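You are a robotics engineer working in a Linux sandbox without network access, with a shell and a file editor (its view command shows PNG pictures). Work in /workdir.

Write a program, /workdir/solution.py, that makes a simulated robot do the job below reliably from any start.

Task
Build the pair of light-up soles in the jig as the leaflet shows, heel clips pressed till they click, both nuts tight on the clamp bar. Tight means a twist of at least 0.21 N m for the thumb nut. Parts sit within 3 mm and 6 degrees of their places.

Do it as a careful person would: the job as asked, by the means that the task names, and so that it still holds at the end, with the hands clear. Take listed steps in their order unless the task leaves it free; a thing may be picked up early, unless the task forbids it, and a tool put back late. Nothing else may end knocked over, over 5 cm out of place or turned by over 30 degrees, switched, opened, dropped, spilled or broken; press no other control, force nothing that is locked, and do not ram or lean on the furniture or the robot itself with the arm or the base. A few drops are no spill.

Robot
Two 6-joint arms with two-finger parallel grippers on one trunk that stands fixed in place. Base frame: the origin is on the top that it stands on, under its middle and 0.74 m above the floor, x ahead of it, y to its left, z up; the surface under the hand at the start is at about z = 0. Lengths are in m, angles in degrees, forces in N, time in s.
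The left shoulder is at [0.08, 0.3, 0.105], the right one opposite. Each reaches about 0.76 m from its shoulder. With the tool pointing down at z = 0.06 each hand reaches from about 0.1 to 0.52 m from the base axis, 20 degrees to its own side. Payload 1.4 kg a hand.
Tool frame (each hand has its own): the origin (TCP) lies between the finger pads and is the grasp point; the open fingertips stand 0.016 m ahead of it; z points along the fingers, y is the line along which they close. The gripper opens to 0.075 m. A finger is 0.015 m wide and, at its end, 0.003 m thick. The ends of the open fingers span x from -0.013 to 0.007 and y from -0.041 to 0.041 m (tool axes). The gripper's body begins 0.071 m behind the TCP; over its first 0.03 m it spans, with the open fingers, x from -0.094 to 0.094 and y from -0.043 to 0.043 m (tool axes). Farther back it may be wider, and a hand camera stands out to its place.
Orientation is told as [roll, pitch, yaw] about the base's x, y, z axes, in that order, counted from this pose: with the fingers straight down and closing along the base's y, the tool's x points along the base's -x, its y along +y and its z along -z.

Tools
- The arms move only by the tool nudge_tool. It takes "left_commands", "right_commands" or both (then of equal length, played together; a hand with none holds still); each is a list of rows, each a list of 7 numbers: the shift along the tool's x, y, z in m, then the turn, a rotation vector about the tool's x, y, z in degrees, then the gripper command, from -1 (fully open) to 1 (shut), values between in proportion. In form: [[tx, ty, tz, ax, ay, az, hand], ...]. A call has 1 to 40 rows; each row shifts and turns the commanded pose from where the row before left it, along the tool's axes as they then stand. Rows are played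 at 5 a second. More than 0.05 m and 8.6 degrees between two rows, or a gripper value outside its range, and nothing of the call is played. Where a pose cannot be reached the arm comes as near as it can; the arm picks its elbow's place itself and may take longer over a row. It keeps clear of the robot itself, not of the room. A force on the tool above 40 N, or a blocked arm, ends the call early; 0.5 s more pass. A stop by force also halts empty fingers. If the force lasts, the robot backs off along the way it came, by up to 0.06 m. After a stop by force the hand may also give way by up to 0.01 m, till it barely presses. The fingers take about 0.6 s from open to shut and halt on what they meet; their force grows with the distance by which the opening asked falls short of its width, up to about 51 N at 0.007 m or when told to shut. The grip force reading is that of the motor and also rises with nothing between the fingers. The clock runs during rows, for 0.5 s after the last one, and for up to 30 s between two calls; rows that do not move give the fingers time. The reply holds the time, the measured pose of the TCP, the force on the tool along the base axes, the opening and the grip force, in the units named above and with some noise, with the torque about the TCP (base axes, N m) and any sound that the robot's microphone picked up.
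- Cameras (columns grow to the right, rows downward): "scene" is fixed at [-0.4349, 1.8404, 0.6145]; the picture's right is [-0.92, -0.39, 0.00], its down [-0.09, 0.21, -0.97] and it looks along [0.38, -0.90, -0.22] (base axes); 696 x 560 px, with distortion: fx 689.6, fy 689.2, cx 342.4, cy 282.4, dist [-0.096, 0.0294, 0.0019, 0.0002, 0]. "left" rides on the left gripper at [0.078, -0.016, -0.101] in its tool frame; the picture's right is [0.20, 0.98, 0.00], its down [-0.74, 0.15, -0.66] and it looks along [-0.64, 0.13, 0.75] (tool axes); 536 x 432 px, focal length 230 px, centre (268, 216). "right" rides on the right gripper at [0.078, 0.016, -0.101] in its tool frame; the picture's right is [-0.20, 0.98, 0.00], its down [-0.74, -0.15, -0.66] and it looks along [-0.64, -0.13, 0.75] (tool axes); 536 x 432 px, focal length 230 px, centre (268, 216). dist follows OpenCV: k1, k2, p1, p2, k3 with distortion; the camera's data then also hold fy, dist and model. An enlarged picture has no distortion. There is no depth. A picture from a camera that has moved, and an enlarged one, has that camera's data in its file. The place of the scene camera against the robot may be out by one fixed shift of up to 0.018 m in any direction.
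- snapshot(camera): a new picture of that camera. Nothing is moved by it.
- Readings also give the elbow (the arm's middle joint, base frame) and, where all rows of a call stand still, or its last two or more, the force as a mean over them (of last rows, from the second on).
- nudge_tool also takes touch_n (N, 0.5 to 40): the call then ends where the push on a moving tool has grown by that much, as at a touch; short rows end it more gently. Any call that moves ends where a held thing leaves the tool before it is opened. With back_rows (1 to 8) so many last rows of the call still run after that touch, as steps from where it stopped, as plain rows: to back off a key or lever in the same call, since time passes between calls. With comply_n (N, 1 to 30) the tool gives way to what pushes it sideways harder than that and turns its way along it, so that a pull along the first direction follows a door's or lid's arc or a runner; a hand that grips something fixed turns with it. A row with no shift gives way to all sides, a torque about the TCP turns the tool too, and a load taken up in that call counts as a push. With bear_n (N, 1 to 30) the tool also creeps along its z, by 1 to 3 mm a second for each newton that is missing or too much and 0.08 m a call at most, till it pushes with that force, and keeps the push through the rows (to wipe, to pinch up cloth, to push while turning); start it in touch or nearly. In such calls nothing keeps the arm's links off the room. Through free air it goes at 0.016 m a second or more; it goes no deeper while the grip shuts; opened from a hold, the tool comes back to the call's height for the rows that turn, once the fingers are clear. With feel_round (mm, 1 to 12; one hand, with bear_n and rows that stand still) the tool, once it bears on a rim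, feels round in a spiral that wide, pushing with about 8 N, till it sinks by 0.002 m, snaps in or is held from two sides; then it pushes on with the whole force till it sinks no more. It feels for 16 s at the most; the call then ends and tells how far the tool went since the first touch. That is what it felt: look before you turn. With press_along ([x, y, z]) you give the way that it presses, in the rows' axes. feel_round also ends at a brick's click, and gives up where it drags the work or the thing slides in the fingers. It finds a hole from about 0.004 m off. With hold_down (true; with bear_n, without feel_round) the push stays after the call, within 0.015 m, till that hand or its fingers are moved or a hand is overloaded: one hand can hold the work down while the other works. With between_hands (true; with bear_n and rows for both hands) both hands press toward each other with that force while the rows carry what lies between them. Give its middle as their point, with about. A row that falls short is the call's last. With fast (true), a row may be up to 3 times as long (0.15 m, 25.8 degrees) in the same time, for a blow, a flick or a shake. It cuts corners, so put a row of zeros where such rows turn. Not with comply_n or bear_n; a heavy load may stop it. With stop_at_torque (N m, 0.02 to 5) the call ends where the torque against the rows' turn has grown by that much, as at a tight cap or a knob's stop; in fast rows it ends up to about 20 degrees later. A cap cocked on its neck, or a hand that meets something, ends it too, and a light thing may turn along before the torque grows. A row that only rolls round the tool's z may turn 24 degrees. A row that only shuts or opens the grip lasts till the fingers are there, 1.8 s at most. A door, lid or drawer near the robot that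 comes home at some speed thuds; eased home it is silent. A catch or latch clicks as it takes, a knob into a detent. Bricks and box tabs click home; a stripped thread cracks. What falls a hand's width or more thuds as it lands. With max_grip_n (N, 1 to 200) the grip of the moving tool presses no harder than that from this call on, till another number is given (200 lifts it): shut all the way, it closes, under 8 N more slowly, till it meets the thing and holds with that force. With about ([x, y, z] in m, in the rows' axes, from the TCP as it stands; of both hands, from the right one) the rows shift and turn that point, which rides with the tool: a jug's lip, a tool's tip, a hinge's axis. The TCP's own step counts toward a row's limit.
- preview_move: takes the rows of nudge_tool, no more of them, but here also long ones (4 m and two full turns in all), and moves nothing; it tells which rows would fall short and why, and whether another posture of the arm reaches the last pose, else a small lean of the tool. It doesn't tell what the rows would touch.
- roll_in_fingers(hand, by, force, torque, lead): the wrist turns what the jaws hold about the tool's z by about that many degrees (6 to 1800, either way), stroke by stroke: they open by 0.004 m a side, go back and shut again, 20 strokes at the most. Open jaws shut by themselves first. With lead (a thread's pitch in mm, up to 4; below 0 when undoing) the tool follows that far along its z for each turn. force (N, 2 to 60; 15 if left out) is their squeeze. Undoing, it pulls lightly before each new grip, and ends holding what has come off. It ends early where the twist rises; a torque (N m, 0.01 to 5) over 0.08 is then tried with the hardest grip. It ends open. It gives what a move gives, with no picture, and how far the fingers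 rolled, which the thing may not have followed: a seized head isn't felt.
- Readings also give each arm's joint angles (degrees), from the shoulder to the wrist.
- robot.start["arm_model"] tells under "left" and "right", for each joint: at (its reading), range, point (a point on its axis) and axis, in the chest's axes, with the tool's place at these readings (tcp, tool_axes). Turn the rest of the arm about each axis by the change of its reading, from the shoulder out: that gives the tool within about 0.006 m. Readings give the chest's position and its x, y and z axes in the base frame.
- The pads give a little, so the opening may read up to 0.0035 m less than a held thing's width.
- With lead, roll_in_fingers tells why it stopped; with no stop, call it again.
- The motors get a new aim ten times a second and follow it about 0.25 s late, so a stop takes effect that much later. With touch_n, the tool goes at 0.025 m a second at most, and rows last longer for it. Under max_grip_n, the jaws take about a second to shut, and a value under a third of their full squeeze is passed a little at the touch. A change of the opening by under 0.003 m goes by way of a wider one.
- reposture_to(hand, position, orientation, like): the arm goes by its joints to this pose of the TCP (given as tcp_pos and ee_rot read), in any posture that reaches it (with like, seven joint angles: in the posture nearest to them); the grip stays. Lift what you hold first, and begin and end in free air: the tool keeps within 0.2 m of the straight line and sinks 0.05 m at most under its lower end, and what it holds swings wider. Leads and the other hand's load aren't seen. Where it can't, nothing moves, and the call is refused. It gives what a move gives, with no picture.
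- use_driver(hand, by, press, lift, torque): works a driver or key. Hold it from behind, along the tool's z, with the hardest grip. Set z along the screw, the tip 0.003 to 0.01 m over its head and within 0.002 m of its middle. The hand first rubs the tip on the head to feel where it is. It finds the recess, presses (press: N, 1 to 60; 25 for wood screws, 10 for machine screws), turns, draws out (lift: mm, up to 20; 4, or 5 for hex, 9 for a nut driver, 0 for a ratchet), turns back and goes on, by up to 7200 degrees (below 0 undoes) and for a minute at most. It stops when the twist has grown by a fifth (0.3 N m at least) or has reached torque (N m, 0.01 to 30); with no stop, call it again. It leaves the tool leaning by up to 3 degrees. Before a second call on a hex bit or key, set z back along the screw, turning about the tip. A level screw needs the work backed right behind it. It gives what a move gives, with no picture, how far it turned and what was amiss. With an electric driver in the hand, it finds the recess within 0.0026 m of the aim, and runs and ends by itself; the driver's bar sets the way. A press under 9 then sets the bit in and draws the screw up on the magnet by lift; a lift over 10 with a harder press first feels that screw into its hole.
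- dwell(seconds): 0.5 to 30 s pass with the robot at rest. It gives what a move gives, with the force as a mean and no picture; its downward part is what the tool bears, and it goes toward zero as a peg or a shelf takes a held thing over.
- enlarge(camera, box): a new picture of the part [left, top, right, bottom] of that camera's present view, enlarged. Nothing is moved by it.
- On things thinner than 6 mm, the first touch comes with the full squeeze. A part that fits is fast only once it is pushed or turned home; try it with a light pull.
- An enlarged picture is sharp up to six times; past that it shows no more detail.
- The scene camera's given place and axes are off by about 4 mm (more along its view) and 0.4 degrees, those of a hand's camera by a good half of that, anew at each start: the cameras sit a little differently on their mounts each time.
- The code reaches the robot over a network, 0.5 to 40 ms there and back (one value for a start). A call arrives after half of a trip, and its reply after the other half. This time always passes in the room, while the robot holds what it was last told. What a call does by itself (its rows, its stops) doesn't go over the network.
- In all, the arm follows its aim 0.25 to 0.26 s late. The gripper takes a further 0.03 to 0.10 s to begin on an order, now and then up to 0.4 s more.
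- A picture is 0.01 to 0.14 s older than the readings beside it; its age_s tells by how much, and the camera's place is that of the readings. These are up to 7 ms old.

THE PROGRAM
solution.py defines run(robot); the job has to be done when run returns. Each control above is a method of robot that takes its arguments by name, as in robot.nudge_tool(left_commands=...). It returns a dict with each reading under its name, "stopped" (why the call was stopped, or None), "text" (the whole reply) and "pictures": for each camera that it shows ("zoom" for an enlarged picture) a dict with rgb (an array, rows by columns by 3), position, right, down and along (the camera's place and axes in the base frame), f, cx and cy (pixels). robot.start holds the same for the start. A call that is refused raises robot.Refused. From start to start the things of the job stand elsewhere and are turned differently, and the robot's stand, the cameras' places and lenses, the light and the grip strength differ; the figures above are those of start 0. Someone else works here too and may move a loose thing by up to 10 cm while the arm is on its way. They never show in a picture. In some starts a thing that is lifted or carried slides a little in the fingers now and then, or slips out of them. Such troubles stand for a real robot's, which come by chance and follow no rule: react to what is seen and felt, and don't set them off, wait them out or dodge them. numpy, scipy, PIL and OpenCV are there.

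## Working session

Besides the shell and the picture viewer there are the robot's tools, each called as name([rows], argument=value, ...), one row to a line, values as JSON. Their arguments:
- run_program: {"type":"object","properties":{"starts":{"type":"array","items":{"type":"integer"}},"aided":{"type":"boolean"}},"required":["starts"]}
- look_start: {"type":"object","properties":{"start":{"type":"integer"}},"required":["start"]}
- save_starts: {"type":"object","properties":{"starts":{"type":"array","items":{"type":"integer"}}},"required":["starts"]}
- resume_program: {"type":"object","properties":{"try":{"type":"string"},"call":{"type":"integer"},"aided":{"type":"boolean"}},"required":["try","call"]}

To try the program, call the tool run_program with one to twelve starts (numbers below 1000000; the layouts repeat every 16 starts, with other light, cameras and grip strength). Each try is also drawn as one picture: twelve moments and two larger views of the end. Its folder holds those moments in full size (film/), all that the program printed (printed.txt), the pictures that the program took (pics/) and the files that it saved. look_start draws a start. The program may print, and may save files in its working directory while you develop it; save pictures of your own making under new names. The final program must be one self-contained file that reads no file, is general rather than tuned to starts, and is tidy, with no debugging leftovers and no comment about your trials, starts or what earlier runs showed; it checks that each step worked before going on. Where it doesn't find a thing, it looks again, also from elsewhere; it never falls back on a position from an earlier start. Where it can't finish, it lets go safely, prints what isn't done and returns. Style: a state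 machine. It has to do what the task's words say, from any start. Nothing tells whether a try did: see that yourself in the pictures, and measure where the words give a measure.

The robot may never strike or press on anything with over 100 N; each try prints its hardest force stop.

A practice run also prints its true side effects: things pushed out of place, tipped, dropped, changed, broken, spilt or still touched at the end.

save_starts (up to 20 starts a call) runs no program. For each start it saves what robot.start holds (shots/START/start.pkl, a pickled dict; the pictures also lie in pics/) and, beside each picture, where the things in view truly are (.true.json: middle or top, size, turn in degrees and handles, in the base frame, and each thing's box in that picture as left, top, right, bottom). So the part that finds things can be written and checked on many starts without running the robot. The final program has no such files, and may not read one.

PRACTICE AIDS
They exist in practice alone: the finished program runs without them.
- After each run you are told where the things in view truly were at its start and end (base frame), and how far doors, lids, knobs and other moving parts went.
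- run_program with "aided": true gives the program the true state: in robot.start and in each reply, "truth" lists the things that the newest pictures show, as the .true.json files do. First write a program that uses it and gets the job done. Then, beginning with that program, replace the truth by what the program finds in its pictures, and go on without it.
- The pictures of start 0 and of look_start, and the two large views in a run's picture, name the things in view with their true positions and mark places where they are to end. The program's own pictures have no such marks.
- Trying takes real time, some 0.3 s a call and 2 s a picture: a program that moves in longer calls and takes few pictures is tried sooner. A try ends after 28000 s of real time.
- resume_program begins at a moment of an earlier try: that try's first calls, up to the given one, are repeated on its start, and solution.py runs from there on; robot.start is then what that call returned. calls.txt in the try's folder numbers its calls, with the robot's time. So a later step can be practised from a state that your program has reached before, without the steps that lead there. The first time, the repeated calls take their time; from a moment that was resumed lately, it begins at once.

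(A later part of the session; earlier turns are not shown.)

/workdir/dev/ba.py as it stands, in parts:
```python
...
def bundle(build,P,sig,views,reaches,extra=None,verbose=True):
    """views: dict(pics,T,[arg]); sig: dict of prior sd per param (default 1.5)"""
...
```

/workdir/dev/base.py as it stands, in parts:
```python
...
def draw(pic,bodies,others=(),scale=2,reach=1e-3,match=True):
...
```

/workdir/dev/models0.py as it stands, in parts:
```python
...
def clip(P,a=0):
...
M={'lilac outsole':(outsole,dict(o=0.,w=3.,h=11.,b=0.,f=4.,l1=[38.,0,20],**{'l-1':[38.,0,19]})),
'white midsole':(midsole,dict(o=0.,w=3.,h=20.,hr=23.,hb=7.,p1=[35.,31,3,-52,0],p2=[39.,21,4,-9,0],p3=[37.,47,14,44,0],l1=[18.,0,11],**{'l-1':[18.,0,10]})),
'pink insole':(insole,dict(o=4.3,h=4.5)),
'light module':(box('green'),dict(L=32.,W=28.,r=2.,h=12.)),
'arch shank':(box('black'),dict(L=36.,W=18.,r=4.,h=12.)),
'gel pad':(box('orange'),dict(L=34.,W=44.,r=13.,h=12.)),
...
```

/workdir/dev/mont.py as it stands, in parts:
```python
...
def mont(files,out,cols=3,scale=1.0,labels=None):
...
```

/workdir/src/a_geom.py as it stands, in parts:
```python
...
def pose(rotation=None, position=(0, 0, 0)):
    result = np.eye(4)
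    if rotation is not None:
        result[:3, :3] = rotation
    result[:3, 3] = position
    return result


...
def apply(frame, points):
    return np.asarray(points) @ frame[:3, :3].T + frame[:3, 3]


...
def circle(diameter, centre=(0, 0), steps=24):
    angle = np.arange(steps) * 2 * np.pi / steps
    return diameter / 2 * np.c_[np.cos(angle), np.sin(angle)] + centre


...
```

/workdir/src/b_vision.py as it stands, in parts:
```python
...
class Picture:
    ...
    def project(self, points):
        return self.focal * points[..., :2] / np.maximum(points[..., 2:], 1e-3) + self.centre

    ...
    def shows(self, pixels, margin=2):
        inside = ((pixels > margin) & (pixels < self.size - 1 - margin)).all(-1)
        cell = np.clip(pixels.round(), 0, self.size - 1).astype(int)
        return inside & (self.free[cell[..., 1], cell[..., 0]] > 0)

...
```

```bash
cd /workdir; for f in base kin explore ba ba_jig models0 boot_parts boot_jig rect mont showlog; do echo "=== $f"; cat dev/$f.py; done
```

```text
=== base
import sys,pickle,os
sys.path.insert(0,'/workdir/dev')
for _f in sorted(os.listdir('/workdir/src')):
    if _f.endswith('.py') and _f[0] in os.environ.get('PARTS','abcdefghij'): exec(compile(open('/workdir/src/'+_f).read(),'/workdir/src/'+_f,'exec'))
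from mont import mont
from kin import Arm as KArm, cam_pose, pose_of, IDX
np.set_printoptions(precision=3,suppress=True,linewidth=170)
def loadlog(r): return pickle.load(open(f'/workdir/runs/{r}/log.pkl','rb'))
def draw(pic,bodies,others=(),scale=2,reach=1e-3,match=True):
    im=pic.rgb.copy();im[pic.free==0]*=0.6;im[pic.free==0,2]+=40
    im=cv2.resize(im.clip(0,255).astype('u1'),None,fx=scale,fy=scale,interpolation=cv2.INTER_CUBIC)
    e=visible_edges(bodies,others);p=pic.project(e[:,:3]);ok=pic.shows(p,4);e=e[ok];p=p[ok]
    if len(e)==0: return im
    f,a,s=pic.match_edges(e,reach)
    for q,ss in zip(p,s):
        c=tuple(int(round(v*16)) for v in (q+.5)*scale-.5)
        cv2.circle(im,c,14,(0,255,0) if ss>.15 else (255,0,0),-1,cv2.LINE_AA,4)
    return im
=== kin
import numpy as np, pickle
from scipy.spatial.transform import Rotation as Rot
R0=np.diag([-1.,1,-1])
def rv(v): return Rot.from_rotvec(v).as_matrix()
def logR(R): return Rot.from_matrix(R).as_rotvec()
def T_(R,p):
    T=np.eye(4);T[:3,:3]=R;T[:3,3]=p;return T
def inv(T): return T_(T[:3,:3].T,-T[:3,:3].T@T[:3,3])
def rpy2R(a): return Rot.from_euler('xyz',a,degrees=True).as_matrix()@R0
def R2rpy(R): return Rot.from_matrix(R@R0).as_euler('xyz',degrees=True)
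def ortho(M):
    u,s,v=np.linalg.svd(M);return u@v
def pose_of(r,h): return T_(rpy2R(r[h+'_ee_rot']),r[h+'_tcp_pos'])
def cam_pose(p): return T_(ortho(np.array([p['right'],p['down'],p['along']],float).T),p['position'])
IDX=[0,1,3,4,5,6]
class Arm:
    def __init__(s,start,h):
        m=start['arm_model'][h];c=np.array(start['chest position'])
        s.q0=np.radians(np.array(m['at'])[IDX]);s.lim=np.radians(np.array(m['range'])[IDX])
        s.pt=np.array(m['point'])[IDX]+c;s.ax=np.array(m['axis'])[IDX];s.ax/=np.linalg.norm(s.ax,axis=1)[:,None]
        s.T0=T_(ortho(np.array(m['tool_axes']).T),np.array(m['tcp'])+c)
        s.cam=inv(s.T0)@cam_pose(start['pictures'][h])
        s.h=h
    def fk(s,q,full=False):
        T=np.eye(4);P=[];A=[]
        for i in range(6):
            P.append(T[:3,:3]@s.pt[i]+T[:3,3]);A.append(T[:3,:3]@s.ax[i])
            R=rv(s.ax[i]*(q[i]-s.q0[i]));T=T@T_(R,s.pt[i]-R@s.pt[i])
        T=T@s.T0
        return (T,np.array(P),np.array(A)) if full else T
    def ik(s,T,q=None):
        if q is None:
            q=s.q0.copy();az=np.arctan2(T[1,3]-s.pt[0,1],T[0,3]-s.pt[0,0]);q[0]=az*s.ax[0,2]
            yaw=np.arctan2(-T[1,0],-T[0,0]);q[5]=((yaw-az+np.pi)%(2*np.pi)-np.pi)*s.ax[5,2]
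        q=q.copy()
        for it in range(40):
            F,P,A=s.fk(q,True)
            e=np.r_[T[:3,3]-F[:3,3],0.2*logR(T[:3,:3]@F[:3,:3].T)]
            if np.linalg.norm(e)<1e-5: break
            J=np.vstack([np.cross(A,F[:3,3]-P).T,0.2*A.T])
            d=np.linalg.solve(J.T@J+1e-5*np.eye(6),J.T@e)
            q+=d*min(1,0.4/np.abs(d).max())
        ok=np.linalg.norm(e)<1e-4
        return q,(np.degrees(np.minimum(q-s.lim[:,0],s.lim[:,1]-q).min()) if ok else -99)
if __name__=='__main__':
    np.set_printoptions(precision=4,suppress=True)
    for st in (0,4,10):
        S=pickle.load(open(f'/workdir/shots/{st}/start.pkl','rb'))
        for h in('left','right'):
            a=Arm(S,h);print(a.cam[:3].ravel(),S[h+'_tcp_pos'],S['pictures'][h]['f'])
            q=np.radians([0,0,90,90,90,0]);T,P,A=a.fk(q,True)
        print(T,P,A)
=== explore
import numpy as np, pickle, sys
sys.path.insert(0,'/workdir/dev')
from kin import *
def project(Tc,P,f=230,cx=268,cy=216):
    X=(np.atleast_2d(P)-Tc[:3,3])@Tc[:3,:3]
    return np.c_[f*X[:,0]/X[:,2]+cx,f*X[:,1]/X[:,2]+cy],X[:,2]
def plan_view(arm,pts,az,el,dist,rng,zmin=0.075,xmax=0.43,rows=(8,165)):
    c=pts.mean(0);a,e=np.radians([az,el])
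    C=c+dist*np.array([np.cos(a)*np.cos(e),np.sin(a)*np.cos(e),np.sin(e)])
    cands=[]
    for k in range(4000):
        rpy=[rng.normal()*22,rng.normal()*22,rng.uniform(-180,180)]
        R=rpy2R(rpy);Ck=C+rng.normal(size=3)*0.03
        T=T_(R,Ck-R@arm.cam[:3,3])
        body=np.array([[0,.041,.016],[0,-.041,.016]]+[[x,y,-.071] for x in(-.043,.043) for y in(-.094,.094)]+[[.1,0,-.1]])@R.T+T[:3,3]
        if body[:,2].min()<zmin or body[:,0].max()>xmax+0.4*(body[:,2].min()-.05): continue
        uv,z=project(T@arm.cam,pts)
        if z.min()<0.03 or uv[:,0].min()<8 or uv[:,0].max()>528 or uv[:,1].min()<rows[0] or uv[:,1].max()>rows[1]: continue
        cands.append((np.linalg.norm(Ck-C)+0.0003*np.hypot(rpy[0],rpy[1]),T))
    cands.sort(key=lambda c:c[0])
    for cost,T in cands[:150]:
        q,m=arm.ik(T)
        if m>4 and np.hypot(T[0,3]-.06,T[1,3]-arm.pt[0,1])>0.13: return T
    return None
class Rec:
    def __init__(s,robot): s.robot=robot;s.log=[];s.last=robot.start;s.n=0
    def go(s,h,T):
        s.last=s.robot.reposture_to(hand=h,position=T[:3,3].tolist(),orientation=R2rpy(T[:3,:3]).tolist())
        s.last=s.robot.dwell(seconds=0.5)
    def pic(s,h,tag,box=None):
        r=s.robot.snapshot(camera=h) if box is None else s.robot.enlarge(camera=h,box=[int(b) for b in box])
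        p=list(r['pictures'].values())[0]
        s.log.append(dict(tag=tag,hand=h,pic=p,read={k:v for k,v in s.last.items() if k not in('pictures','text')},truth=r.get('truth')))
        return p
    def save(s): pickle.dump(dict(start=s.robot.start,log=s.log),open('log.pkl','wb'))
def box_of(Tc,pts,m=22):
    uv,_=project(Tc,pts);lo=uv.min(0)-m;hi=uv.max(0)+m
    w=max(hi[0]-lo[0],(hi[1]-lo[1])*536/432,90);h=w*432/536;c=(lo+hi)/2
    w=min(w,536);h=min(h,432)
    x=np.clip(c[0]-w/2,0,536-w);y=np.clip(c[1]-h/2,0,432-h)
    return [x,y,x+w,y+h]
def corners(t):
    a=np.radians(t['yaw']);R=rv([0,0,a]);s=np.array(t['size'])/2
    return np.array([[x,y,z] for x in(-1,1) for y in(-1,1) for z in(-1,1)])*s@R.T+t['centre']

class Mover(Rec):
    def __init__(s,robot):
        super().__init__(robot);s.arms={h:Arm(robot.start,h) for h in('left','right')}
        s.cmd={h:pose_of(robot.start,h) for h in s.arms};s.grip={h:-1 for h in s.arms}
    def q(s,h): return np.radians(np.array(s.last[h+'_joint angles'])[IDX])
    def play(s,h,Ts,**kw):
        rows=[];C=s.cmd[h]
        for T in Ts:
            D=inv(C)@T;rows.append([*D[:3,3],*np.degrees(logR(D[:3,:3])),s.grip[h]]);C=T
        s.cmd[h]=C
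        for i in range(0,len(rows),40):
            s.last=s.robot.nudge_tool(**{h+'_commands':[[float(v) for v in r] for r in rows[i:i+40]]},**kw)
        if s.last['stopped'] or 'out of reach' in s.last['text']: print('STOP',s.last['stopped'],s.last['text'][-300:])
    def jmove(s,h,T):
        a=s.arms[h];q0,_=a.ik(s.cmd[h],s.q(h));q1,m=a.ik(T)
        for n in range(1,100):
            Ts=[s.cmd[h]]+[a.fk(q0+(q1-q0)*k/n) for k in range(1,n+1)]
            D=[inv(A)@B for A,B in zip(Ts,Ts[1:])]
            if max(np.linalg.norm(d[:3,3]) for d in D)<0.04 and max(np.linalg.norm(logR(d[:3,:3])) for d in D)<np.radians(8): break
        s.play(h,Ts[1:])
    def err(s,h,T):
        M=pose_of(s.last,h);return np.r_[(M[:3,3]-T[:3,3])*1000,np.degrees(logR(M[:3,:3]@T[:3,:3].T))].round(1)
    def settle(s,h,T):
        M=pose_of(s.last,h);C=s.cmd[h]
        s.play(h,[T_(T[:3,:3]@M[:3,:3].T@C[:3,:3],C[:3,3]+T[:3,3]-M[:3,3])])
    def setgrip(s,h,g):
        s.grip[h]=g;s.play(h,[s.cmd[h]]*2)
=== ba
from base import *
class Rep:
    counts=None;rec=None;nosolid=False
_sc=Shape.sample_count;_so=Shape.solid
def sc(self,l):
    if Rep.counts is not None: return Rep.counts.pop(0)
    n=_sc(self,l)
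    if Rep.rec is not None: Rep.rec.append(n)
    return n
Shape.sample_count=sc
Shape.solid=lambda self,*l: None if Rep.nosolid else _so(self,*l)
def flat(P): return np.concatenate([np.atleast_1d(np.array(v,float)).ravel() for v in P.values()])
def unflat(P,x):
    o={};k=0
    for n,v in P.items():
        v=np.array(v,float);o[n]=x[k:k+v.size].reshape(v.shape) if v.ndim else float(x[k]);k+=v.size
    return o
def bundle(build,P,sig,views,reaches,extra=None,verbose=True):
    """views: dict(pics,T,[arg]); sig: dict of prior sd per param (default 1.5)"""
    x0=flat(P);x=x0.copy();sd=flat({n:np.full(np.shape(v),sig.get(n,1.5)) for n,v in P.items()});n=len(x)
    args=sorted({v.get('arg',0) for v in views})
    for reach in reaches:
        S={};Sd={}
        for a in args:
            Rep.rec=[];S[a]=build(unflat(P,x),a);cs=Rep.rec;Rep.rec=None;Rep.nosolid=True;Sd[a]=[]
            for k in range(n):
                Rep.counts=list(cs);y=x.copy();y[k]+=1e-4;Sd[a].append(build(unflat(P,y),a))
            Rep.counts=None;Rep.nosolid=False
        data=[]
        for v in views:
            sh=S[v.get('arg',0)];T=v['T'];eye=inverse(T)[:3,3]/MM;E=sh.edges_seen_from(eye)
            dE=[s.edges_seen_from(eye) for s in Sd[v.get('arg',0)]]
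            dP=np.stack([(d[:,:3]-E[:,:3])/1e-4 if d.shape==E.shape else 0*E[:,:3] for d in dE],2)
            dP[np.abs(dP).max((1,2))>300]=0
            vis=np.ones(len(E),bool)
            for so in sh.solids: vis&=~so.hides(E[:,:3].copy(),eye)
            C=E.copy();C[:,:3]=apply(T,E[:,:3]*MM);C[:,3:6]=E[:,3:6]@T[:3,:3].T;C[:,6:9]=E[:,6:9]@T[:3,:3].T
            for s2,T2 in v.get('others',()):
                b=inverse(T2)
                for so in s2.solids: vis&=~so.hides(apply(b,C[:,:3])/MM,b[:3,3]/MM)
            vis&=C[:,2]>.02;rows=[]
            for p in sorted(v['pics'],key=lambda p:-p.focal):
                m=vis&p.shows(p.project(C[:,:3]),4)
                if not m.any(): continue
                f,a,s=p.match_edges(C[m],reach);vis&=~m
                pt=C[m,:3];fl=pt[:,:2]/pt[:,2:];miss=np.sum((p.rays(f)[:,:2]-fl)*a,1)*pt[:,2]
                nrm=np.c_[a,-np.sum(a*fl,1)]@T[:3,:3]
                rows.append((miss,np.c_[nrm,np.cross(E[m,:3]*MM,nrm)],np.einsum('ni,nik->nk',nrm,dP[m])*MM,s,np.hypot(.07*MM,.3*pt[:,2]/p.focal),E[m,11]))
            data.append([np.concatenate(c) for c in zip(*rows)])
        dx=np.zeros(n);dv=[np.zeros(6) for v in views]
        for it in range(4):
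            H=np.diag(1/sd**2);g=-(x+dx-x0)/sd**2;back=[]
            if extra is not None:
                r0=extra(unflat(P,x+dx));Jx=np.stack([(extra(unflat(P,x+dx+1e-4*np.eye(n)[k]))-r0)/1e-4 for k in range(n)],1);H=H+Jx.T@Jx;g=g-Jx.T@r0
            for (miss,A,B,s,nz,ln),d,v in zip(data,dv,views):
                r=miss-A@d-B@dx;w=ramp(s,.08,.5)/(1+(r/np.maximum(1.5*nz,.4*reach))**2)**2*ln/4/nz**2
                Haa=A.T@(A*w[:,None])+np.diag(1/np.square(v.get('doubt',[.01]*3+[.05]*3)));Hab=A.T@(B*w[:,None]);ga=A.T@(w*r);Hi=np.linalg.inv(Haa)
                H+=B.T@(B*w[:,None])-Hab.T@Hi@Hab;g+=B.T@(w*r)-Hab.T@Hi@ga;back.append((Hi,Hab,ga))
                ok=(s>.15)&(np.abs(r)<.6*MM);v['sup']=ok.mean();v['rms']=np.sqrt(np.mean(r[ok]**2))*1e3 if ok.any() else 9
            st=np.linalg.solve(H,g);dx+=st
            for (Hi,Hab,ga),d in zip(back,dv): d+=Hi@(ga-Hab@st)
        x+=dx
        for v,d in zip(views,dv): v['T']=v['T']@moved(np.eye(4),d)
    R=unflat(P,x);E=unflat(P,np.sqrt(np.diag(np.linalg.inv(H))))
    if verbose:
        print('support',np.array([v['sup'] for v in views]).round(2)[:40],'rms',np.mean([v['rms'] for v in views]).round(3))
        for k in R: print(' ',k,np.round(R[k],2).tolist() if np.size(R[k])<30 else '...','+-',np.round(np.max(E[k]),2))
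    return R
def mosaic(views,z,B,res,sel=None):
    n=int(round((B[1]-B[0])/res));return np.vstack([mosaic1(views,z,(B[1]-(min(k+100,n)-.5)*res,B[1]-k*res,B[2],B[3]),res,sel) for k in range(0,n,100)])
def mosaic1(views,z,B,res,sel=None):
    from rect import rectify
    acc=[]
    for v in views:
        for p in v['pics']:
            sh=dict(rgb=p.rgb,f=p.focal,cx=p.centre[0]+.5,cy=p.centre[1]+.5)
            if sel and not sel(p): continue
            im=rectify(sh,inverse(v['T']),z,*B,res);ok=rectify(dict(sh,rgb=p.free.astype('f4')),inverse(v['T']),z,*B,res)>.99
            im=im/p.bench*np.array([80,120,130],'f4');im[~ok]=np.nan;acc.append(im.astype('f2'))
    import warnings;warnings.simplefilter('ignore')
    return np.nan_to_num(np.nanmedian(np.array(acc),0)).clip(0,255).astype('u1')
=== ba_jig
from ba import *
from boot_jig import SOLE0
from rect import grid
V=pickle.load(open('/workdir/tmp/jig0.pkl','rb'))
G=[v for v in V if v['sup']>.58 and (len(v['pics'])>1 or v['i']%2==0)]
del V
def sole(P): return smooth_loop(inset(SOLE0,P['o']),176)
def build(P,a):
    s=Shape('slate',3)
    s.block(rounded_box(P['L'],P['W'],1,(P['px'],0),steps=2),10-P['H'],10)
    for sg in(1,-1): s.edge(mirrored(sole(P)+[0,P['sy']],sg),10,LIGHT_PAINT)
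    return s
def extra(P):
    s=sole(P);return np.array([np.ptp(s[:,0])-168,s[:,0].max()+s[:,0].min(),(s[:,1].max()+s[:,1].min())])/.02
P=bundle(build,dict(o=np.zeros(44),L=208,W=288,px=0,H=10,sy=55),dict(o=3,L=5,W=5),G,[.003,.002,.001,.001],extra)
print(np.ptp(sole(P),axis=0));print(inset(SOLE0,P['o']).round(1).tolist())
pickle.dump((P,G),open('/workdir/tmp/jig1.pkl','wb'))
B=(-.11,.11,-.15,.15);im=mosaic(G[::2],.01,B,.0002,lambda p:p.focal>300)
cv2.imwrite('/workdir/tmp/a.png',grid(im,*B,.0002,.01)[...,::-1])
=== models0
from ba import *
SOLEC=np.array([[-84.0, 0.0], [-83.2, -9.4], [-80.3, -18.3], [-73.7, -24.6], [-65.2, -28.4], [-55.9, -29.5], [-46.5, -29.5], [-37.1, -28.8], [-27.7, -28.3], [-18.2, -28.1], [-8.9, -29.0], [0.3, -30.4], [9.5, -32.3], [18.7, -34.3], [28.1, -35.7], [37.5, -36.5], [47.0, -36.1], [56.4, -34.7], [65.6, -31.6], [73.8, -26.4], [80.1, -18.9], [83.4, -9.6], [83.9, 0.0], [82.1, 9.2], [78.2, 17.6], [72.1, 24.6], [64.5, 29.7], [56.0, 33.0], [46.9, 35.3], [37.5, 36.4], [28.0, 36.3], [18.5, 35.3], [9.2, 33.7], [0.0, 32.3], [-9.1, 31.1], [-18.2, 30.1], [-27.6, 29.5], [-37.1, 29.3], [-46.5, 29.5], [-55.9, 29.4], [-65.1, 28.0], [-73.4, 24.2], [-79.7, 18.0], [-83.0, 9.4]])
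SOLE=smooth_loop(SOLEC,176)
GL={1:[np.array([(16.5,12.3),(-16.5,12.3),(-16.5,-12.3),(-11.1,-12.3),(-11.1,5.3),(16.5,5.3)])/33],
   -1:[np.array([(14.1,13),(-14.1,13),(-14.1,7),(-3.4,7),(-3.4,.2),(-14.1,-6.4),(-14.1,-13),(-2.3,-5.4),(-.8,-8.4),(2,-10.9),(6,-11.8),(10.5,-10.2),(13,-6.4),(14.1,-1.4)])/28.2,
       np.array([(9.5,7),(9.5,-1.4),(8.3,-4.7),(5.5,-5.8),(2.5,-4.7),(1.2,-1.4),(1.2,7)])/28.2]}
def letter(s,sg,p,z,kind):
    for g in GL[sg]: s.edge(g*p[2]+p[:2],z,kind)
def fin(s,outline,h):
    s.outline=outline;s.height=h*MM;s.radius=np.linalg.norm(outline,axis=1).max()*MM;return s
def jig(P,a=0):
    s=Shape('slate',3);H=12
    pl=rounded_box(P['L'],P['W'],1,steps=2);s.edge(pl,H);s.edge(inset(pl,-P['ch']),H-P['H'],FOOT);s.solid((pl,0,H))
    for sg in(1,-1):
        s.edge(mirrored(SOLE+[0,P['sy']],sg),H,LIGHT_PAINT);letter(s,sg,P['l%d'%sg],H,LIGHT_PAINT)
        for sx in(1,-1): s.edge(circle(P['sc'][2],(sx*P['sc'][0],sg*P['sc'][1])),H+P['sc'][3],LIGHT_PAINT)
        c=(P['pc'][0],sg*P['pc'][1]);s.edge(circle(P['pd'],c),P['ph'],LIGHT_PAINT);s.solid((circle(P['pd'],c),H,P['ph']));s.solid((circle(8,c),P['ph'],P['th']))
        s.edge(circle(P['td'],c),P['th'],LIGHT_PAINT)
    return s
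def outsole(P,sg):
    s=Shape('lilac');o=mirrored(inset(SOLE,P['o']),sg);i=inset(o,P['w'])
    s.edge(o,P['h']);s.edge(inset(o,P['b']),0,FOOT);s.edge(i[::-1],P['h']);s.solid((o,0,P['h']),(i,0,P['f']));letter(s,sg,P['l%d'%sg],P['f'],LIGHT_PAINT)
    return fin(s,o,P['h'])
def midsole(P,sg):
    s=Shape('white');o=inset(SOLE,P['o']);i=inset(o,P['w']);fr=np.arange(42,135)
    back=np.r_[np.arange(135,176),np.arange(0,42)];m=lambda l:mirrored(l,sg)
    s.edge(m(o[back]),P['h'],closed=False);s.edge(m(o[fr]),P['hr'],closed=False);s.edge(m(i[fr][::-1]),P['hr'],closed=False)
    s.edge(m(o),P['hb'],FOOT)
    lay=[(m(o),P['hb'],P['h']),(m(inset(o,4)),0,P['h']),(m(np.vstack([o[fr],i[fr][::-1]])),P['hb'],P['hr'])]
    for k in('p1','p2','p3'):
        p=P[k];l=m(rounded_box(p[0],p[1],p[2],p[3:5]));s.edge(l[::-1],P['h']);lay.append((l,0,P['h']-12))
    s.solid(*lay);letter(s,sg,P['l%d'%sg],P['h'],DARK_PAINT)
    return fin(s,m(o),P['h'])
def insole(P,sg):
    s=Shape('pink');o=mirrored(inset(SOLE,P['o']),sg);s.block(o,0,P['h']);s.solid((o,0,P['h']))
    if 'l1' in P: letter(s,sg,P['l%d'%sg],P['h'],DARK_PAINT)
    return fin(s,o,P['h'])
def box(col):
    def f(P,a=0):
        s=Shape(col,1.5);o=rounded_box(P['L'],P['W'],P['r']);s.block(o,0,P['h']);s.solid((o,0,P['h']))
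        if 'hy' in P:
            for sg in(1,-1): s.edge(circle(P['hd'],(sg*P['hy'],0))[::-1],P['h'])
        if 'cd' in P: s.edge(circle(P['cd']),P['h']+P['ch'],LIGHT_PAINT)
        return fin(s,o,P['h'])
    return f
def nut(P,a=0):
    s=Shape('gold',1.5);o=circle(P['d'],steps=36);s.block(o,0,P['h']);s.solid((o,0,P['h']));s.edge(circle(P['hd'])[::-1],P['h']);return fin(s,o,P['h'])
def clip(P,a=0):
    half=smooth_loop(SOLEC,704)[:100];half=inset(smooth_loop(SOLEC,704),-3.5)[:100]
    half=half[np.linspace(0,99,12).astype(int)];t=unit(np.gradient(half,axis=0));t[0]=[0,-1]
    half=half+np.c_[-t[:,1],t[:,0]]*P['o'][:,None];half[0,1]=0;half[-1,0]+=P['e']
    o=np.vstack([(half[1:]*[1,-1])[::-1],half]);u=np.r_[0,np.cumsum(np.linalg.norm(np.diff(o,axis=0),axis=1))];o=CubicSpline(u,o)(np.linspace(0,u[-1],61))+[67,0]
    t=unit(np.gradient(o,axis=0));n=np.c_[-t[:,1],t[:,0]];i=o+n*P['w'];l=o+n*P['lw']
    s=Shape('blue',1.5);w=np.vstack([o,i[::-1]]);s.edge(w,P['h']);s.edge(o,0,FOOT,closed=False);s.wall(w,0,P['h']);s.edge(l[::-1],P['lh'],closed=False)
    s.edge(l[::-1],P['lb'],FOOT,closed=False)
    s.solid((np.vstack([o,l[::-1]]),P['lb'],P['lh']),(w,0,P['h']));s.arc=o
    return fin(s,np.vstack([o,(o+n*4)[::-1]]),P['h'])
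M={'lilac outsole':(outsole,dict(o=0.,w=3.,h=11.,b=0.,f=4.,l1=[38.,0,20],**{'l-1':[38.,0,19]})),
'white midsole':(midsole,dict(o=0.,w=3.,h=20.,hr=23.,hb=7.,p1=[35.,31,3,-52,0],p2=[39.,21,4,-9,0],p3=[37.,47,14,44,0],l1=[18.,0,11],**{'l-1':[18.,0,10]})),
'pink insole':(insole,dict(o=4.3,h=4.5)),
'light module':(box('green'),dict(L=32.,W=28.,r=2.,h=12.)),
'arch shank':(box('black'),dict(L=36.,W=18.,r=4.,h=12.)),
'gel pad':(box('orange'),dict(L=34.,W=44.,r=13.,h=12.)),
'clamp bar':(box('red'),dict(L=276.,W=28.,r=.5,h=12.,hy=122.,hd=10.)),
'thumb nut':(nut,dict(d=28.5,h=16.,hd=8.)),
'heel clip':(clip,dict(o=np.zeros(12),e=0.,w=2.7,lw=6.,h=19.,lh=11.,lb=8.))}
=== boot_parts
from models0 import *
from boot_jig import crude_mask
from rect import grid
out={};ims=[]
for run in('004_start4','005_start4','005_start1','005_start16'):
    L=loadlog(run)['log']
    for i,e in enumerate(L):
        if 'thing' not in e: continue
        t=e['thing'];n=t['name'];w=L[i-1];b=bench_colour(w['pic']['rgb']);pics=[Picture(w['pic'],b),Picture(e['pic'],b)]
        for p in pics: crude_mask(p,e['hand'])
        sg=(1 if t['centre'][1]>-.15 else -1)*(-1 if 'outsole' in n else 1) if 'sole' in n else 0
        build,P=M[n];P={k:np.array(v) for k,v in P.items()};sh=build(P,sg);Tc=cam_pose(w['pic']);y0=np.radians(t['yaw']+(0 if n=='clamp bar' else 90))
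        r=max(match_outline(pics[0],Tc,sh,np.array(t['centre']),t['foot_top_z'][0],.035,y0+np.radians(np.arange(-12,13,3))),key=lambda r:r[0])
        T=inverse(Tc)@r[1];f=fit_edges(pics,[(sh,T)],T,[.01,.01,.008,.06,.06,.1],.006 if sg else .004)
        out.setdefault(n,[]).append(dict(run=run,i=i,e=e,pics=pics,T=f.change@T,sup=f.support,arg=sg,t=t,score=r[0]))
for n,V in out.items():
    print(n,[(round(v['score'],2),round(float(v['sup']),2)) for v in V])
    ims+=[draw(v['pics'][1],[(M[n][0]({k:np.array(x) for k,x in M[n][1].items()},v['arg']),v['T'])],scale=1) for v in V[1:2]]
pickle.dump(out,open('/workdir/tmp/parts0.pkl','wb'));mont(ims,'/workdir/tmp/a.png',5,.75)
=== boot_jig
from base import *
from rect import rectify
HW=[(-84,0),(-82,15),(-76,24),(-68,28),(-55,29.5),(-30,28.5),(-10,28),(10,31),(30,35),(45,36),(60,33),(72,26),(80,16),(84,0)]
ctrl=np.array([(x,-w) for x,w in HW]+[(x,w) for x,w in HW[-2:0:-1]],float)
SOLE0=smooth_loop(ctrl,44)
def jig0():
    s=Shape('slate',3)
    s.block(rounded_box(208,288,1,steps=2),0,10)
    for sg in(1,-1): s.edge(mirrored(smooth_loop(SOLE0,176),sg)+[0,55*sg],10,LIGHT_PAINT)
    return s
def coarse(pic,Tc,J):
    # Tc camera in base, J guess
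    res=.002;B=(-.2,.2,-.24,.24)
    sh=dict(rgb=pic.rgb,f=pic.focal,cx=pic.centre[0]+.5,cy=pic.centre[1]+.5)
    im=rectify(sh,inverse(J)@Tc,.01,*B,res)
    ok=rectify(dict(sh,rgb=pic.free.astype('f4')),inverse(J)@Tc,.01,*B,res)>.9
    g=im[...,1]/pic.bench[1];grey=likeness('steel',im,pic.bench)
    plate=grey*ok*ramp(g,1.5,1.2);med=np.median(g[plate>.5]);
    A=(plate-likeness('bench',im,pic.bench)*ok).astype('f4');Lg=((np.clip(np.log(np.maximum(g/med,1e-2)),-.3,.3))*plate).astype('f4')
    best=None
    for yaw in np.radians(np.arange(-14,15,2)):
        t1=np.zeros((140,180),'f4');t2=t1.copy();R=turn([0,0,yaw])[:2,:2]
        def px(l): q=l@R.T/2;return [np.round(np.c_[90-q[:,1],70-q[:,0]]).astype('i4')]
        cv2.fillPoly(t1,px(rounded_box(238,318,1)),-1);cv2.fillPoly(t1,px(rounded_box(208,288,1)),1)
        cv2.fillPoly(t2,px(rounded_box(208,288,1)),-.5)
        for sg in(1,-1): cv2.fillPoly(t2,px(mirrored(SOLE0,sg)+[0,55*sg]),1)
        S=cv2.matchTemplate(A,t1,cv2.TM_CCORR)+3*cv2.matchTemplate(Lg,t2,cv2.TM_CCORR)
        _,v,_,l=cv2.minMaxLoc(S)
        if best is None or v>best[0]: best=(v,B[1]-(l[1]+70)*res,B[3]-(l[0]+90)*res,yaw)
    return J@flat_pose(best[1],best[2],0,best[3])
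def crude_mask(pic,h):
    P={'left':[[(196,163),(206,165),(180,330),(60,285)],[(325,186),(335,186),(440,335),(312,335)],[(60,285),(440,335),(440,432),(90,432)]]}
    P['right']=[[(536-x,y) for x,y in p] for p in P['left']]
    for p in P[h]:
        r=np.c_[(np.array(p)-[268,216])/230,np.ones(len(p))];pic.cover(r,.035)
if __name__=='__main__':
    out=[];ims=[];sh=jig0()
    for run,J in(('005_start4',(.28,-.15)),('005_start1',(.28,.25)),('005_start16',(.33,-.15))):
        D=loadlog(run);L=D['log']
        for i,e in enumerate(L):
            if e['tag']!='jig': continue
            b=bench_colour(e['pic']['rgb']);pics=[Picture(e['pic'],b)]
            k=i+1
            while k<len(L) and L[k]['tag']=='jigz': pics.append(Picture(L[k]['pic'],b));k+=1
            for p in pics: crude_mask(p,e['hand'])
            Tc=cam_pose(e['pic']);Jc=inverse(Tc)@coarse(pics[0],Tc,flat_pose(*J))
            f=fit_edges(pics,[(sh,Jc)],Jc,[.02,.02,.02,.06,.06,.06],.008)
            out.append(dict(run=run,i=i,e=e,pics=pics,T=f.change@Jc,sup=f.support,seen=f.seen))
            if len(out)%10==0: ims.append(draw(pics[0],[(sh,f.change@Jc)],scale=1))
    print(np.array([o['sup'] for o in out]).round(2))
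    pickle.dump(out,open('/workdir/tmp/jig0.pkl','wb'));mont([i[:300] for i in ims[:8]],'/workdir/tmp/a.png',4,.95)
=== rect
import numpy as np,cv2
from kin import *
def rectify(pic,T,z,x0,x1,y0,y1,res):
    """T: camera pose in the frame; picture has x up, y left"""
    xs=np.arange(x1,x0,-res);ys=np.arange(y1,y0,-res)
    X,Y=np.meshgrid(xs,ys,indexing='ij')
    C=(np.stack([X,Y,np.full_like(X,z)],-1)-T[:3,3])@T[:3,:3]
    C[C[...,2]<1e-3]=[1,1,1e-3]
    u=pic['f']*C[...,0]/C[...,2]+pic['cx']-.5;v=pic['f']*C[...,1]/C[...,2]+pic['cy']-.5
    return cv2.remap(pic['rgb'],u.astype('f4'),v.astype('f4'),cv2.INTER_CUBIC)
def grid(im,x0,x1,y0,y1,res,step=0.02):
    im=im.copy();ov=im.copy()
    for x in np.arange(np.ceil(x0/step)*step,x1,step):
        r=int(round((x1-x)/res));cv2.line(ov,(0,r),(im.shape[1],r),(255,255,0),1);cv2.putText(im,'%.0f'%(x*1000),(2,r-2),0,.35,(255,255,0));cv2.putText(ov,'%.0f'%(x*1000),(2,r-2),0,.35,(255,255,0))
    for y in np.arange(np.ceil(y0/step)*step,y1,step):
        c=int(round((y1-y)/res));cv2.line(ov,(c,0),(c,im.shape[0]),(255,255,0),1);cv2.putText(im,'%.0f'%(y*1000),(c+2,22),0,.35,(255,255,0));cv2.putText(ov,'%.0f'%(y*1000),(c+2,22),0,.35,(255,255,0))
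    return cv2.addWeighted(im,.75,ov,.25,0)
=== mont
import sys
from PIL import Image, ImageDraw
def mont(files,out,cols=3,scale=1.0,labels=None):
    ims=[Image.open(f).convert('RGB') if isinstance(f,str) else Image.fromarray(f) for f in files]
    if scale!=1: ims=[i.resize((int(i.width*scale),int(i.height*scale)),Image.LANCZOS) for i in ims]
    w=max(i.width for i in ims);h=max(i.height for i in ims)
    cols=min(cols,len(ims))
    rows=(len(ims)+cols-1)//cols
    W=Image.new('RGB',(w*cols,h*rows))
    d=ImageDraw.Draw(W)
    for k,i in enumerate(ims):
        W.paste(i,((k%cols)*w,(k//cols)*h))
        lab=labels[k] if labels else (files[k].split('/')[-1] if isinstance(files[k],str) else str(k))
        d.text(((k%cols)*w+3,(k//cols)*h+3),lab,fill=(255,255,0))
    W.save(out)
if __name__=='__main__':
    mont(sys.argv[4:],sys.argv[1],int(sys.argv[2]),float(sys.argv[3]))
=== showlog
import pickle,sys
sys.path.insert(0,'/workdir/dev')
from mont import mont
L=pickle.load(open(sys.argv[1]+'/log.pkl','rb'))['log']
tags=sys.argv[4:]
sel=[i for i,e in enumerate(L) if e['tag'] in tags or str(i) in tags]
mont([L[i]['pic']['rgb'] for i in sel],'/workdir/tmp/a.png',int(sys.argv[2]),float(sys.argv[3]),[f"{i} {L[i]['hand']} f={L[i]['pic']['f']:.0f}" for i in sel])
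```

View /workdir/start0/pics/000_scene.png

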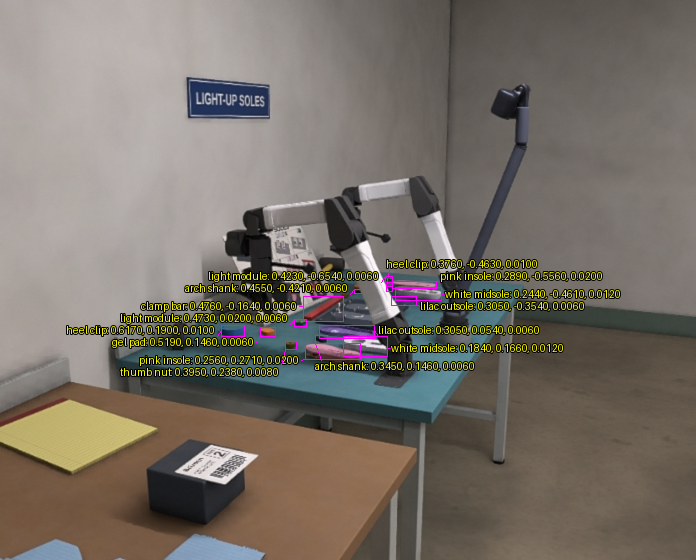

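```bash
cd /workdir; cat > dev/ba_parts.py <<'E'
from models0 import *
import sys
D=pickle.load(open('/workdir/tmp/parts0.pkl','rb'))
out={};ims=[]
for n,V in D.items():
    build,P=M[n];P={k:np.array(v,float) for k,v in P.items()}
    print('==',n,len(V),[round(float(v['sup']),2) for v in V])
    V=[v for v in V if v['sup']>.3]
    sz={'light module':dict(L=.3,W=.3,h=.3),'arch shank':dict(L=.3,W=.3,h=.3),'gel pad':dict(L=.3,W=.3,h=.3),'clamp bar':dict(L=.3,W=.3,h=.3),'thumb nut':dict(d=.5,h=4),
        'lilac outsole':dict(o=.2,h=.5,l1=4,**{'l-1':4}),'white midsole':dict(o=.2,p1=3,p2=3,p3=3,l1=4,hr=.5,**{'l-1':4}),'pink insole':dict(o=.3,h=.5),'heel clip':dict(h=.5,e=3)}[n]
    R=bundle(build,P,sz,V,[.004,.003,.002,.0015,.001,.001])
    out[n]=(R,V)
    for v in V[:2]: ims.append(draw(v['pics'][1],[(build(R,v['arg']),v['T'])],scale=1))
pickle.dump(out,open('/workdir/tmp/parts1.pkl','wb'));mont(ims,'/workdir/tmp/a.png',5,.75)
E
cd dev; time python3 ba_parts.py
```

```text
== lilac outsole 9 [0.95, 0.95, 0.98, 0.97, 0.93, 0.93, 0.93, 0.92, 0.93]
support [1. 1. 1. 1. 1. 1. 1. 1. 1.] rms 0.085
  o 0.17 +- 0.02
  w 2.62 +- 0.01
  h 11.06 +- 0.05
  b 0.11 +- 0.03
  f 3.39 +- 0.06
  l1 [36.93, -1.07, 21.64] +- 0.07
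  l-1 [36.84, -0.22, 20.82] +- 0.04
== white midsole 10 [0.66, 0.61, 0.19, 0.71, 0.7, 0.58, 0.67, 0.51, 0.23, 0.48]
support [0.98 0.98 0.97 0.98 0.98 0.99 0.89 0.98] rms 0.094
  o 0.12 +- 0.01
  w 3.07 +- 0.01
  h 20.01 +- 0.45
  hr 22.88 +- 0.45
  hb 8.07 +- 0.45
  p1 [32.97, 28.99, 3.69, -54.77, -0.5] +- 0.08
  p2 [36.91, 19.02, 4.66, -12.86, -0.5] +- 0.08
  p3 [34.93, 44.91, 14.64, 39.98, -0.5] +- 0.07
  l1 [14.5, -0.67, 10.43] +- 0.1
  l-1 [14.57, 0.17, 10.05] +- 0.06
== pink insole 9 [1.0, 0.96, 0.94, 0.99, 1.0, 1.0, 0.99, 0.62, 0.97]
support [1.   0.97 0.95 0.99 1.   1.   1.   0.62 0.98] rms 0.1
  o 4.41 +- 0.02
  h 4.22 +- 0.03
== arch shank 3 [0.85, 0.87, 0.81]
support [1.   0.91 0.87] rms 0.104
  L 35.98 +- 0.25
  W 18.31 +- 0.13
  r 4.01 +- 0.09
  h 11.59 +- 0.11
== gel pad 3 [0.9, 0.77, 0.86]
support [0.94 0.86 0.92] rms 0.117
  L 34.1 +- 0.18
  W 44.13 +- 0.23
  r 14.14 +- 0.09
  h 11.11 +- 0.08
== clamp bar 2 [0.99, 0.92]
support [1.   0.98] rms 0.097
  L 276.05 +- 0.3
  W 27.77 +- 0.12
  r 0.49 +- 0.22
  h 11.34 +- 0.09
  hy 122.04 +- 0.15
  hd 9.27 +- 0.09
== heel clip 11 [0.76, 0.65, 0.68, 0.6, 0.69, 0.85, 0.84, 0.66, 0.85, 0.76, 0.66]
support [0.97 0.92 0.95 0.88 0.88 0.98 0.93 0.89 0.95 0.92 0.84] rms 0.114
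  o [0.03, -0.04, -0.01, 0.24, 0.31, 0.07, 0.01, -0.01, -0.18, -0.36, -0.41, -0.61] +- 0.63
  e -1.69 +- 0.79
  w 2.8 +- 0.03
  lw 6.04 +- 0.07
  h 19.09 +- 0.21
  lh 6.99 +- 0.08
  lb 4.62 +- 0.07
== thumb nut 3 [0.96, 0.79, 0.75]
support [1.   0.97 0.98] rms 0.163
  d 28.52 +- 0.43
  h 10.57 +- 0.17
  hd 8.4 +- 0.13
== light module 16 [1.0, 0.97, 0.95, 0.95, 0.94, 0.97, 0.97, 0.98, 1.0, 0.95, 0.92, 0.99, 0.93, 0.44, 0.89, 0.62]
support [1.   0.96 1.   1.   0.85 0.98 1.   1.   1.   0.96 0.94 1.   1.   0.82 1.   0.82] rms 0.073
  L 32.16 +- 0.18
  W 28.16 +- 0.16
  r 3.13 +- 0.04
  h 11.11 +- 0.07
real	0m10.449s
user	0m9.378s
sys	0m1.196s
```

View /workdir/tmp/a.png

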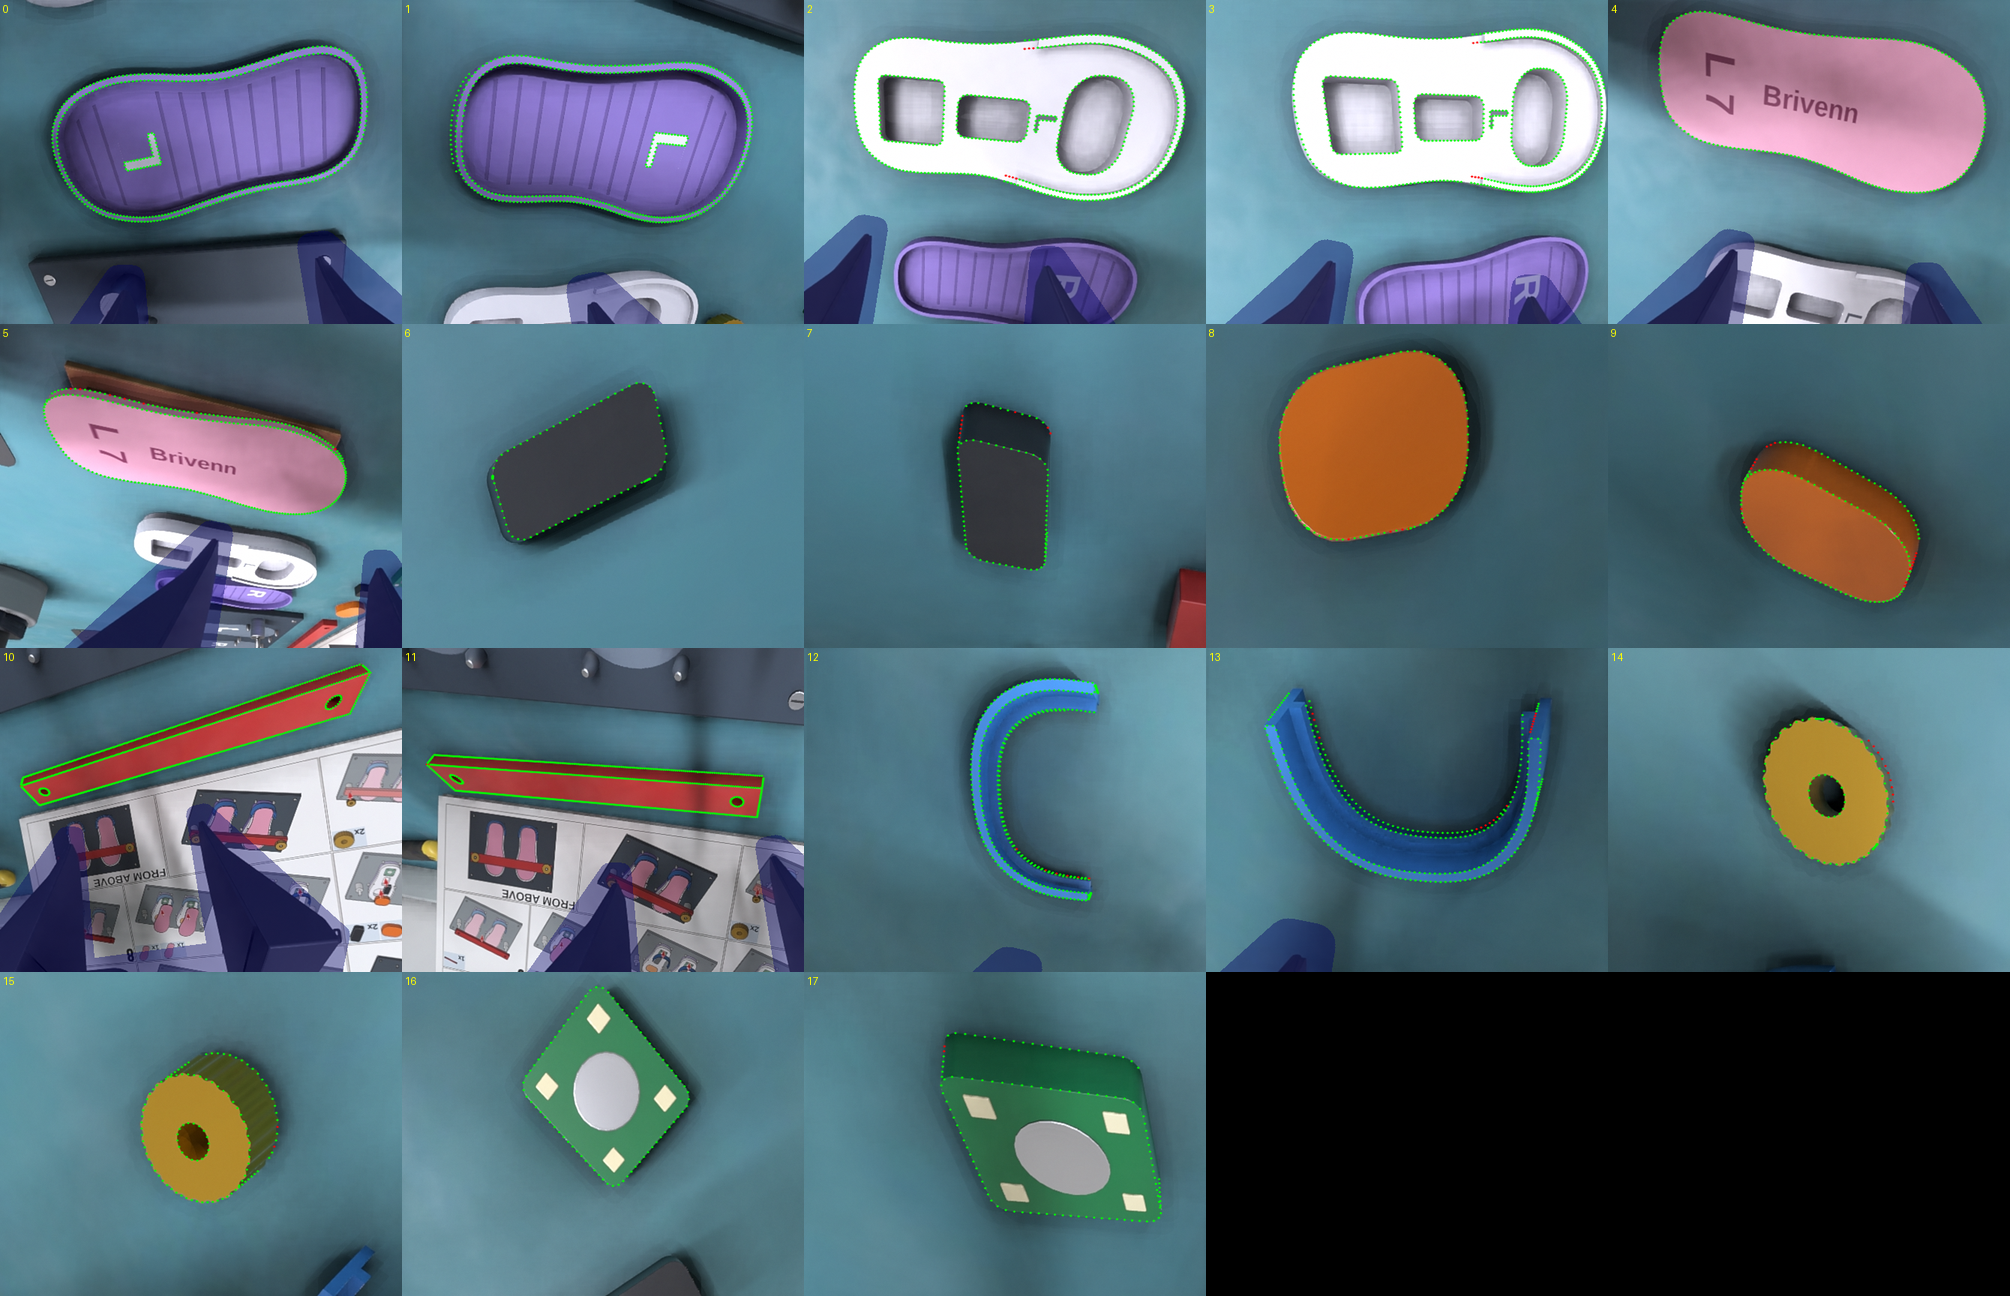

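```bash
cd /workdir; cat > dev/ba_jig2.py <<'E'
from models0 import *
P1,G=pickle.load(open('/workdir/tmp/jig1.pkl','rb'))
print(P1['L'],P1['W'],P1['H'],P1['sy'],P1['px'])
for v in G: v['T']=v['T']@pose(None,(0,0,-.002))
# triangulate post heights by scanning
ims=[]
for v in G[::7][:10]:
    for sg in (1,):
        p=v['pics'][0];c=apply(v['T'],np.array([35,122*sg,40])*MM);uv=p.project(c)
        if not p.shows(uv[None],20)[0]: continue
        for q in v['pics'][::-1]:
            uv=q.project(c)
            if q.shows(uv[None],40)[0]: break
        im=q.rgb.clip(0,255).astype('u1').copy();r=int(q.focal*.055/c[2])
        M_=np.array([[200/r,0,200-200/r*uv[0]],[0,200/r,200-200/r*uv[1]]]);im=cv2.warpAffine(im,M_,(400,400),flags=cv2.INTER_CUBIC)
        for z in range(10,90,10):
            u=q.project(apply(v['T'],np.array([35,122*sg,z])*MM));u=M_@np.r_[u,1];cv2.circle(im,tuple(int(a) for a in u),2,(255,255,0),-1);cv2.putText(im,str(z),(int(u[0])+25,int(u[1])),0,.4,(255,255,0))
        ims.append(im)
mont(ims,'/workdir/tmp/a.png',4,1)
E
cd dev; time python3 ba_jig2.py
```

```text
208.37990876695392 288.12378984766957 11.485768792925576 54.48947569768178 -0.19443037890116924
real	0m1.700s
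user	0m1.198s
sys	0m0.640s
```

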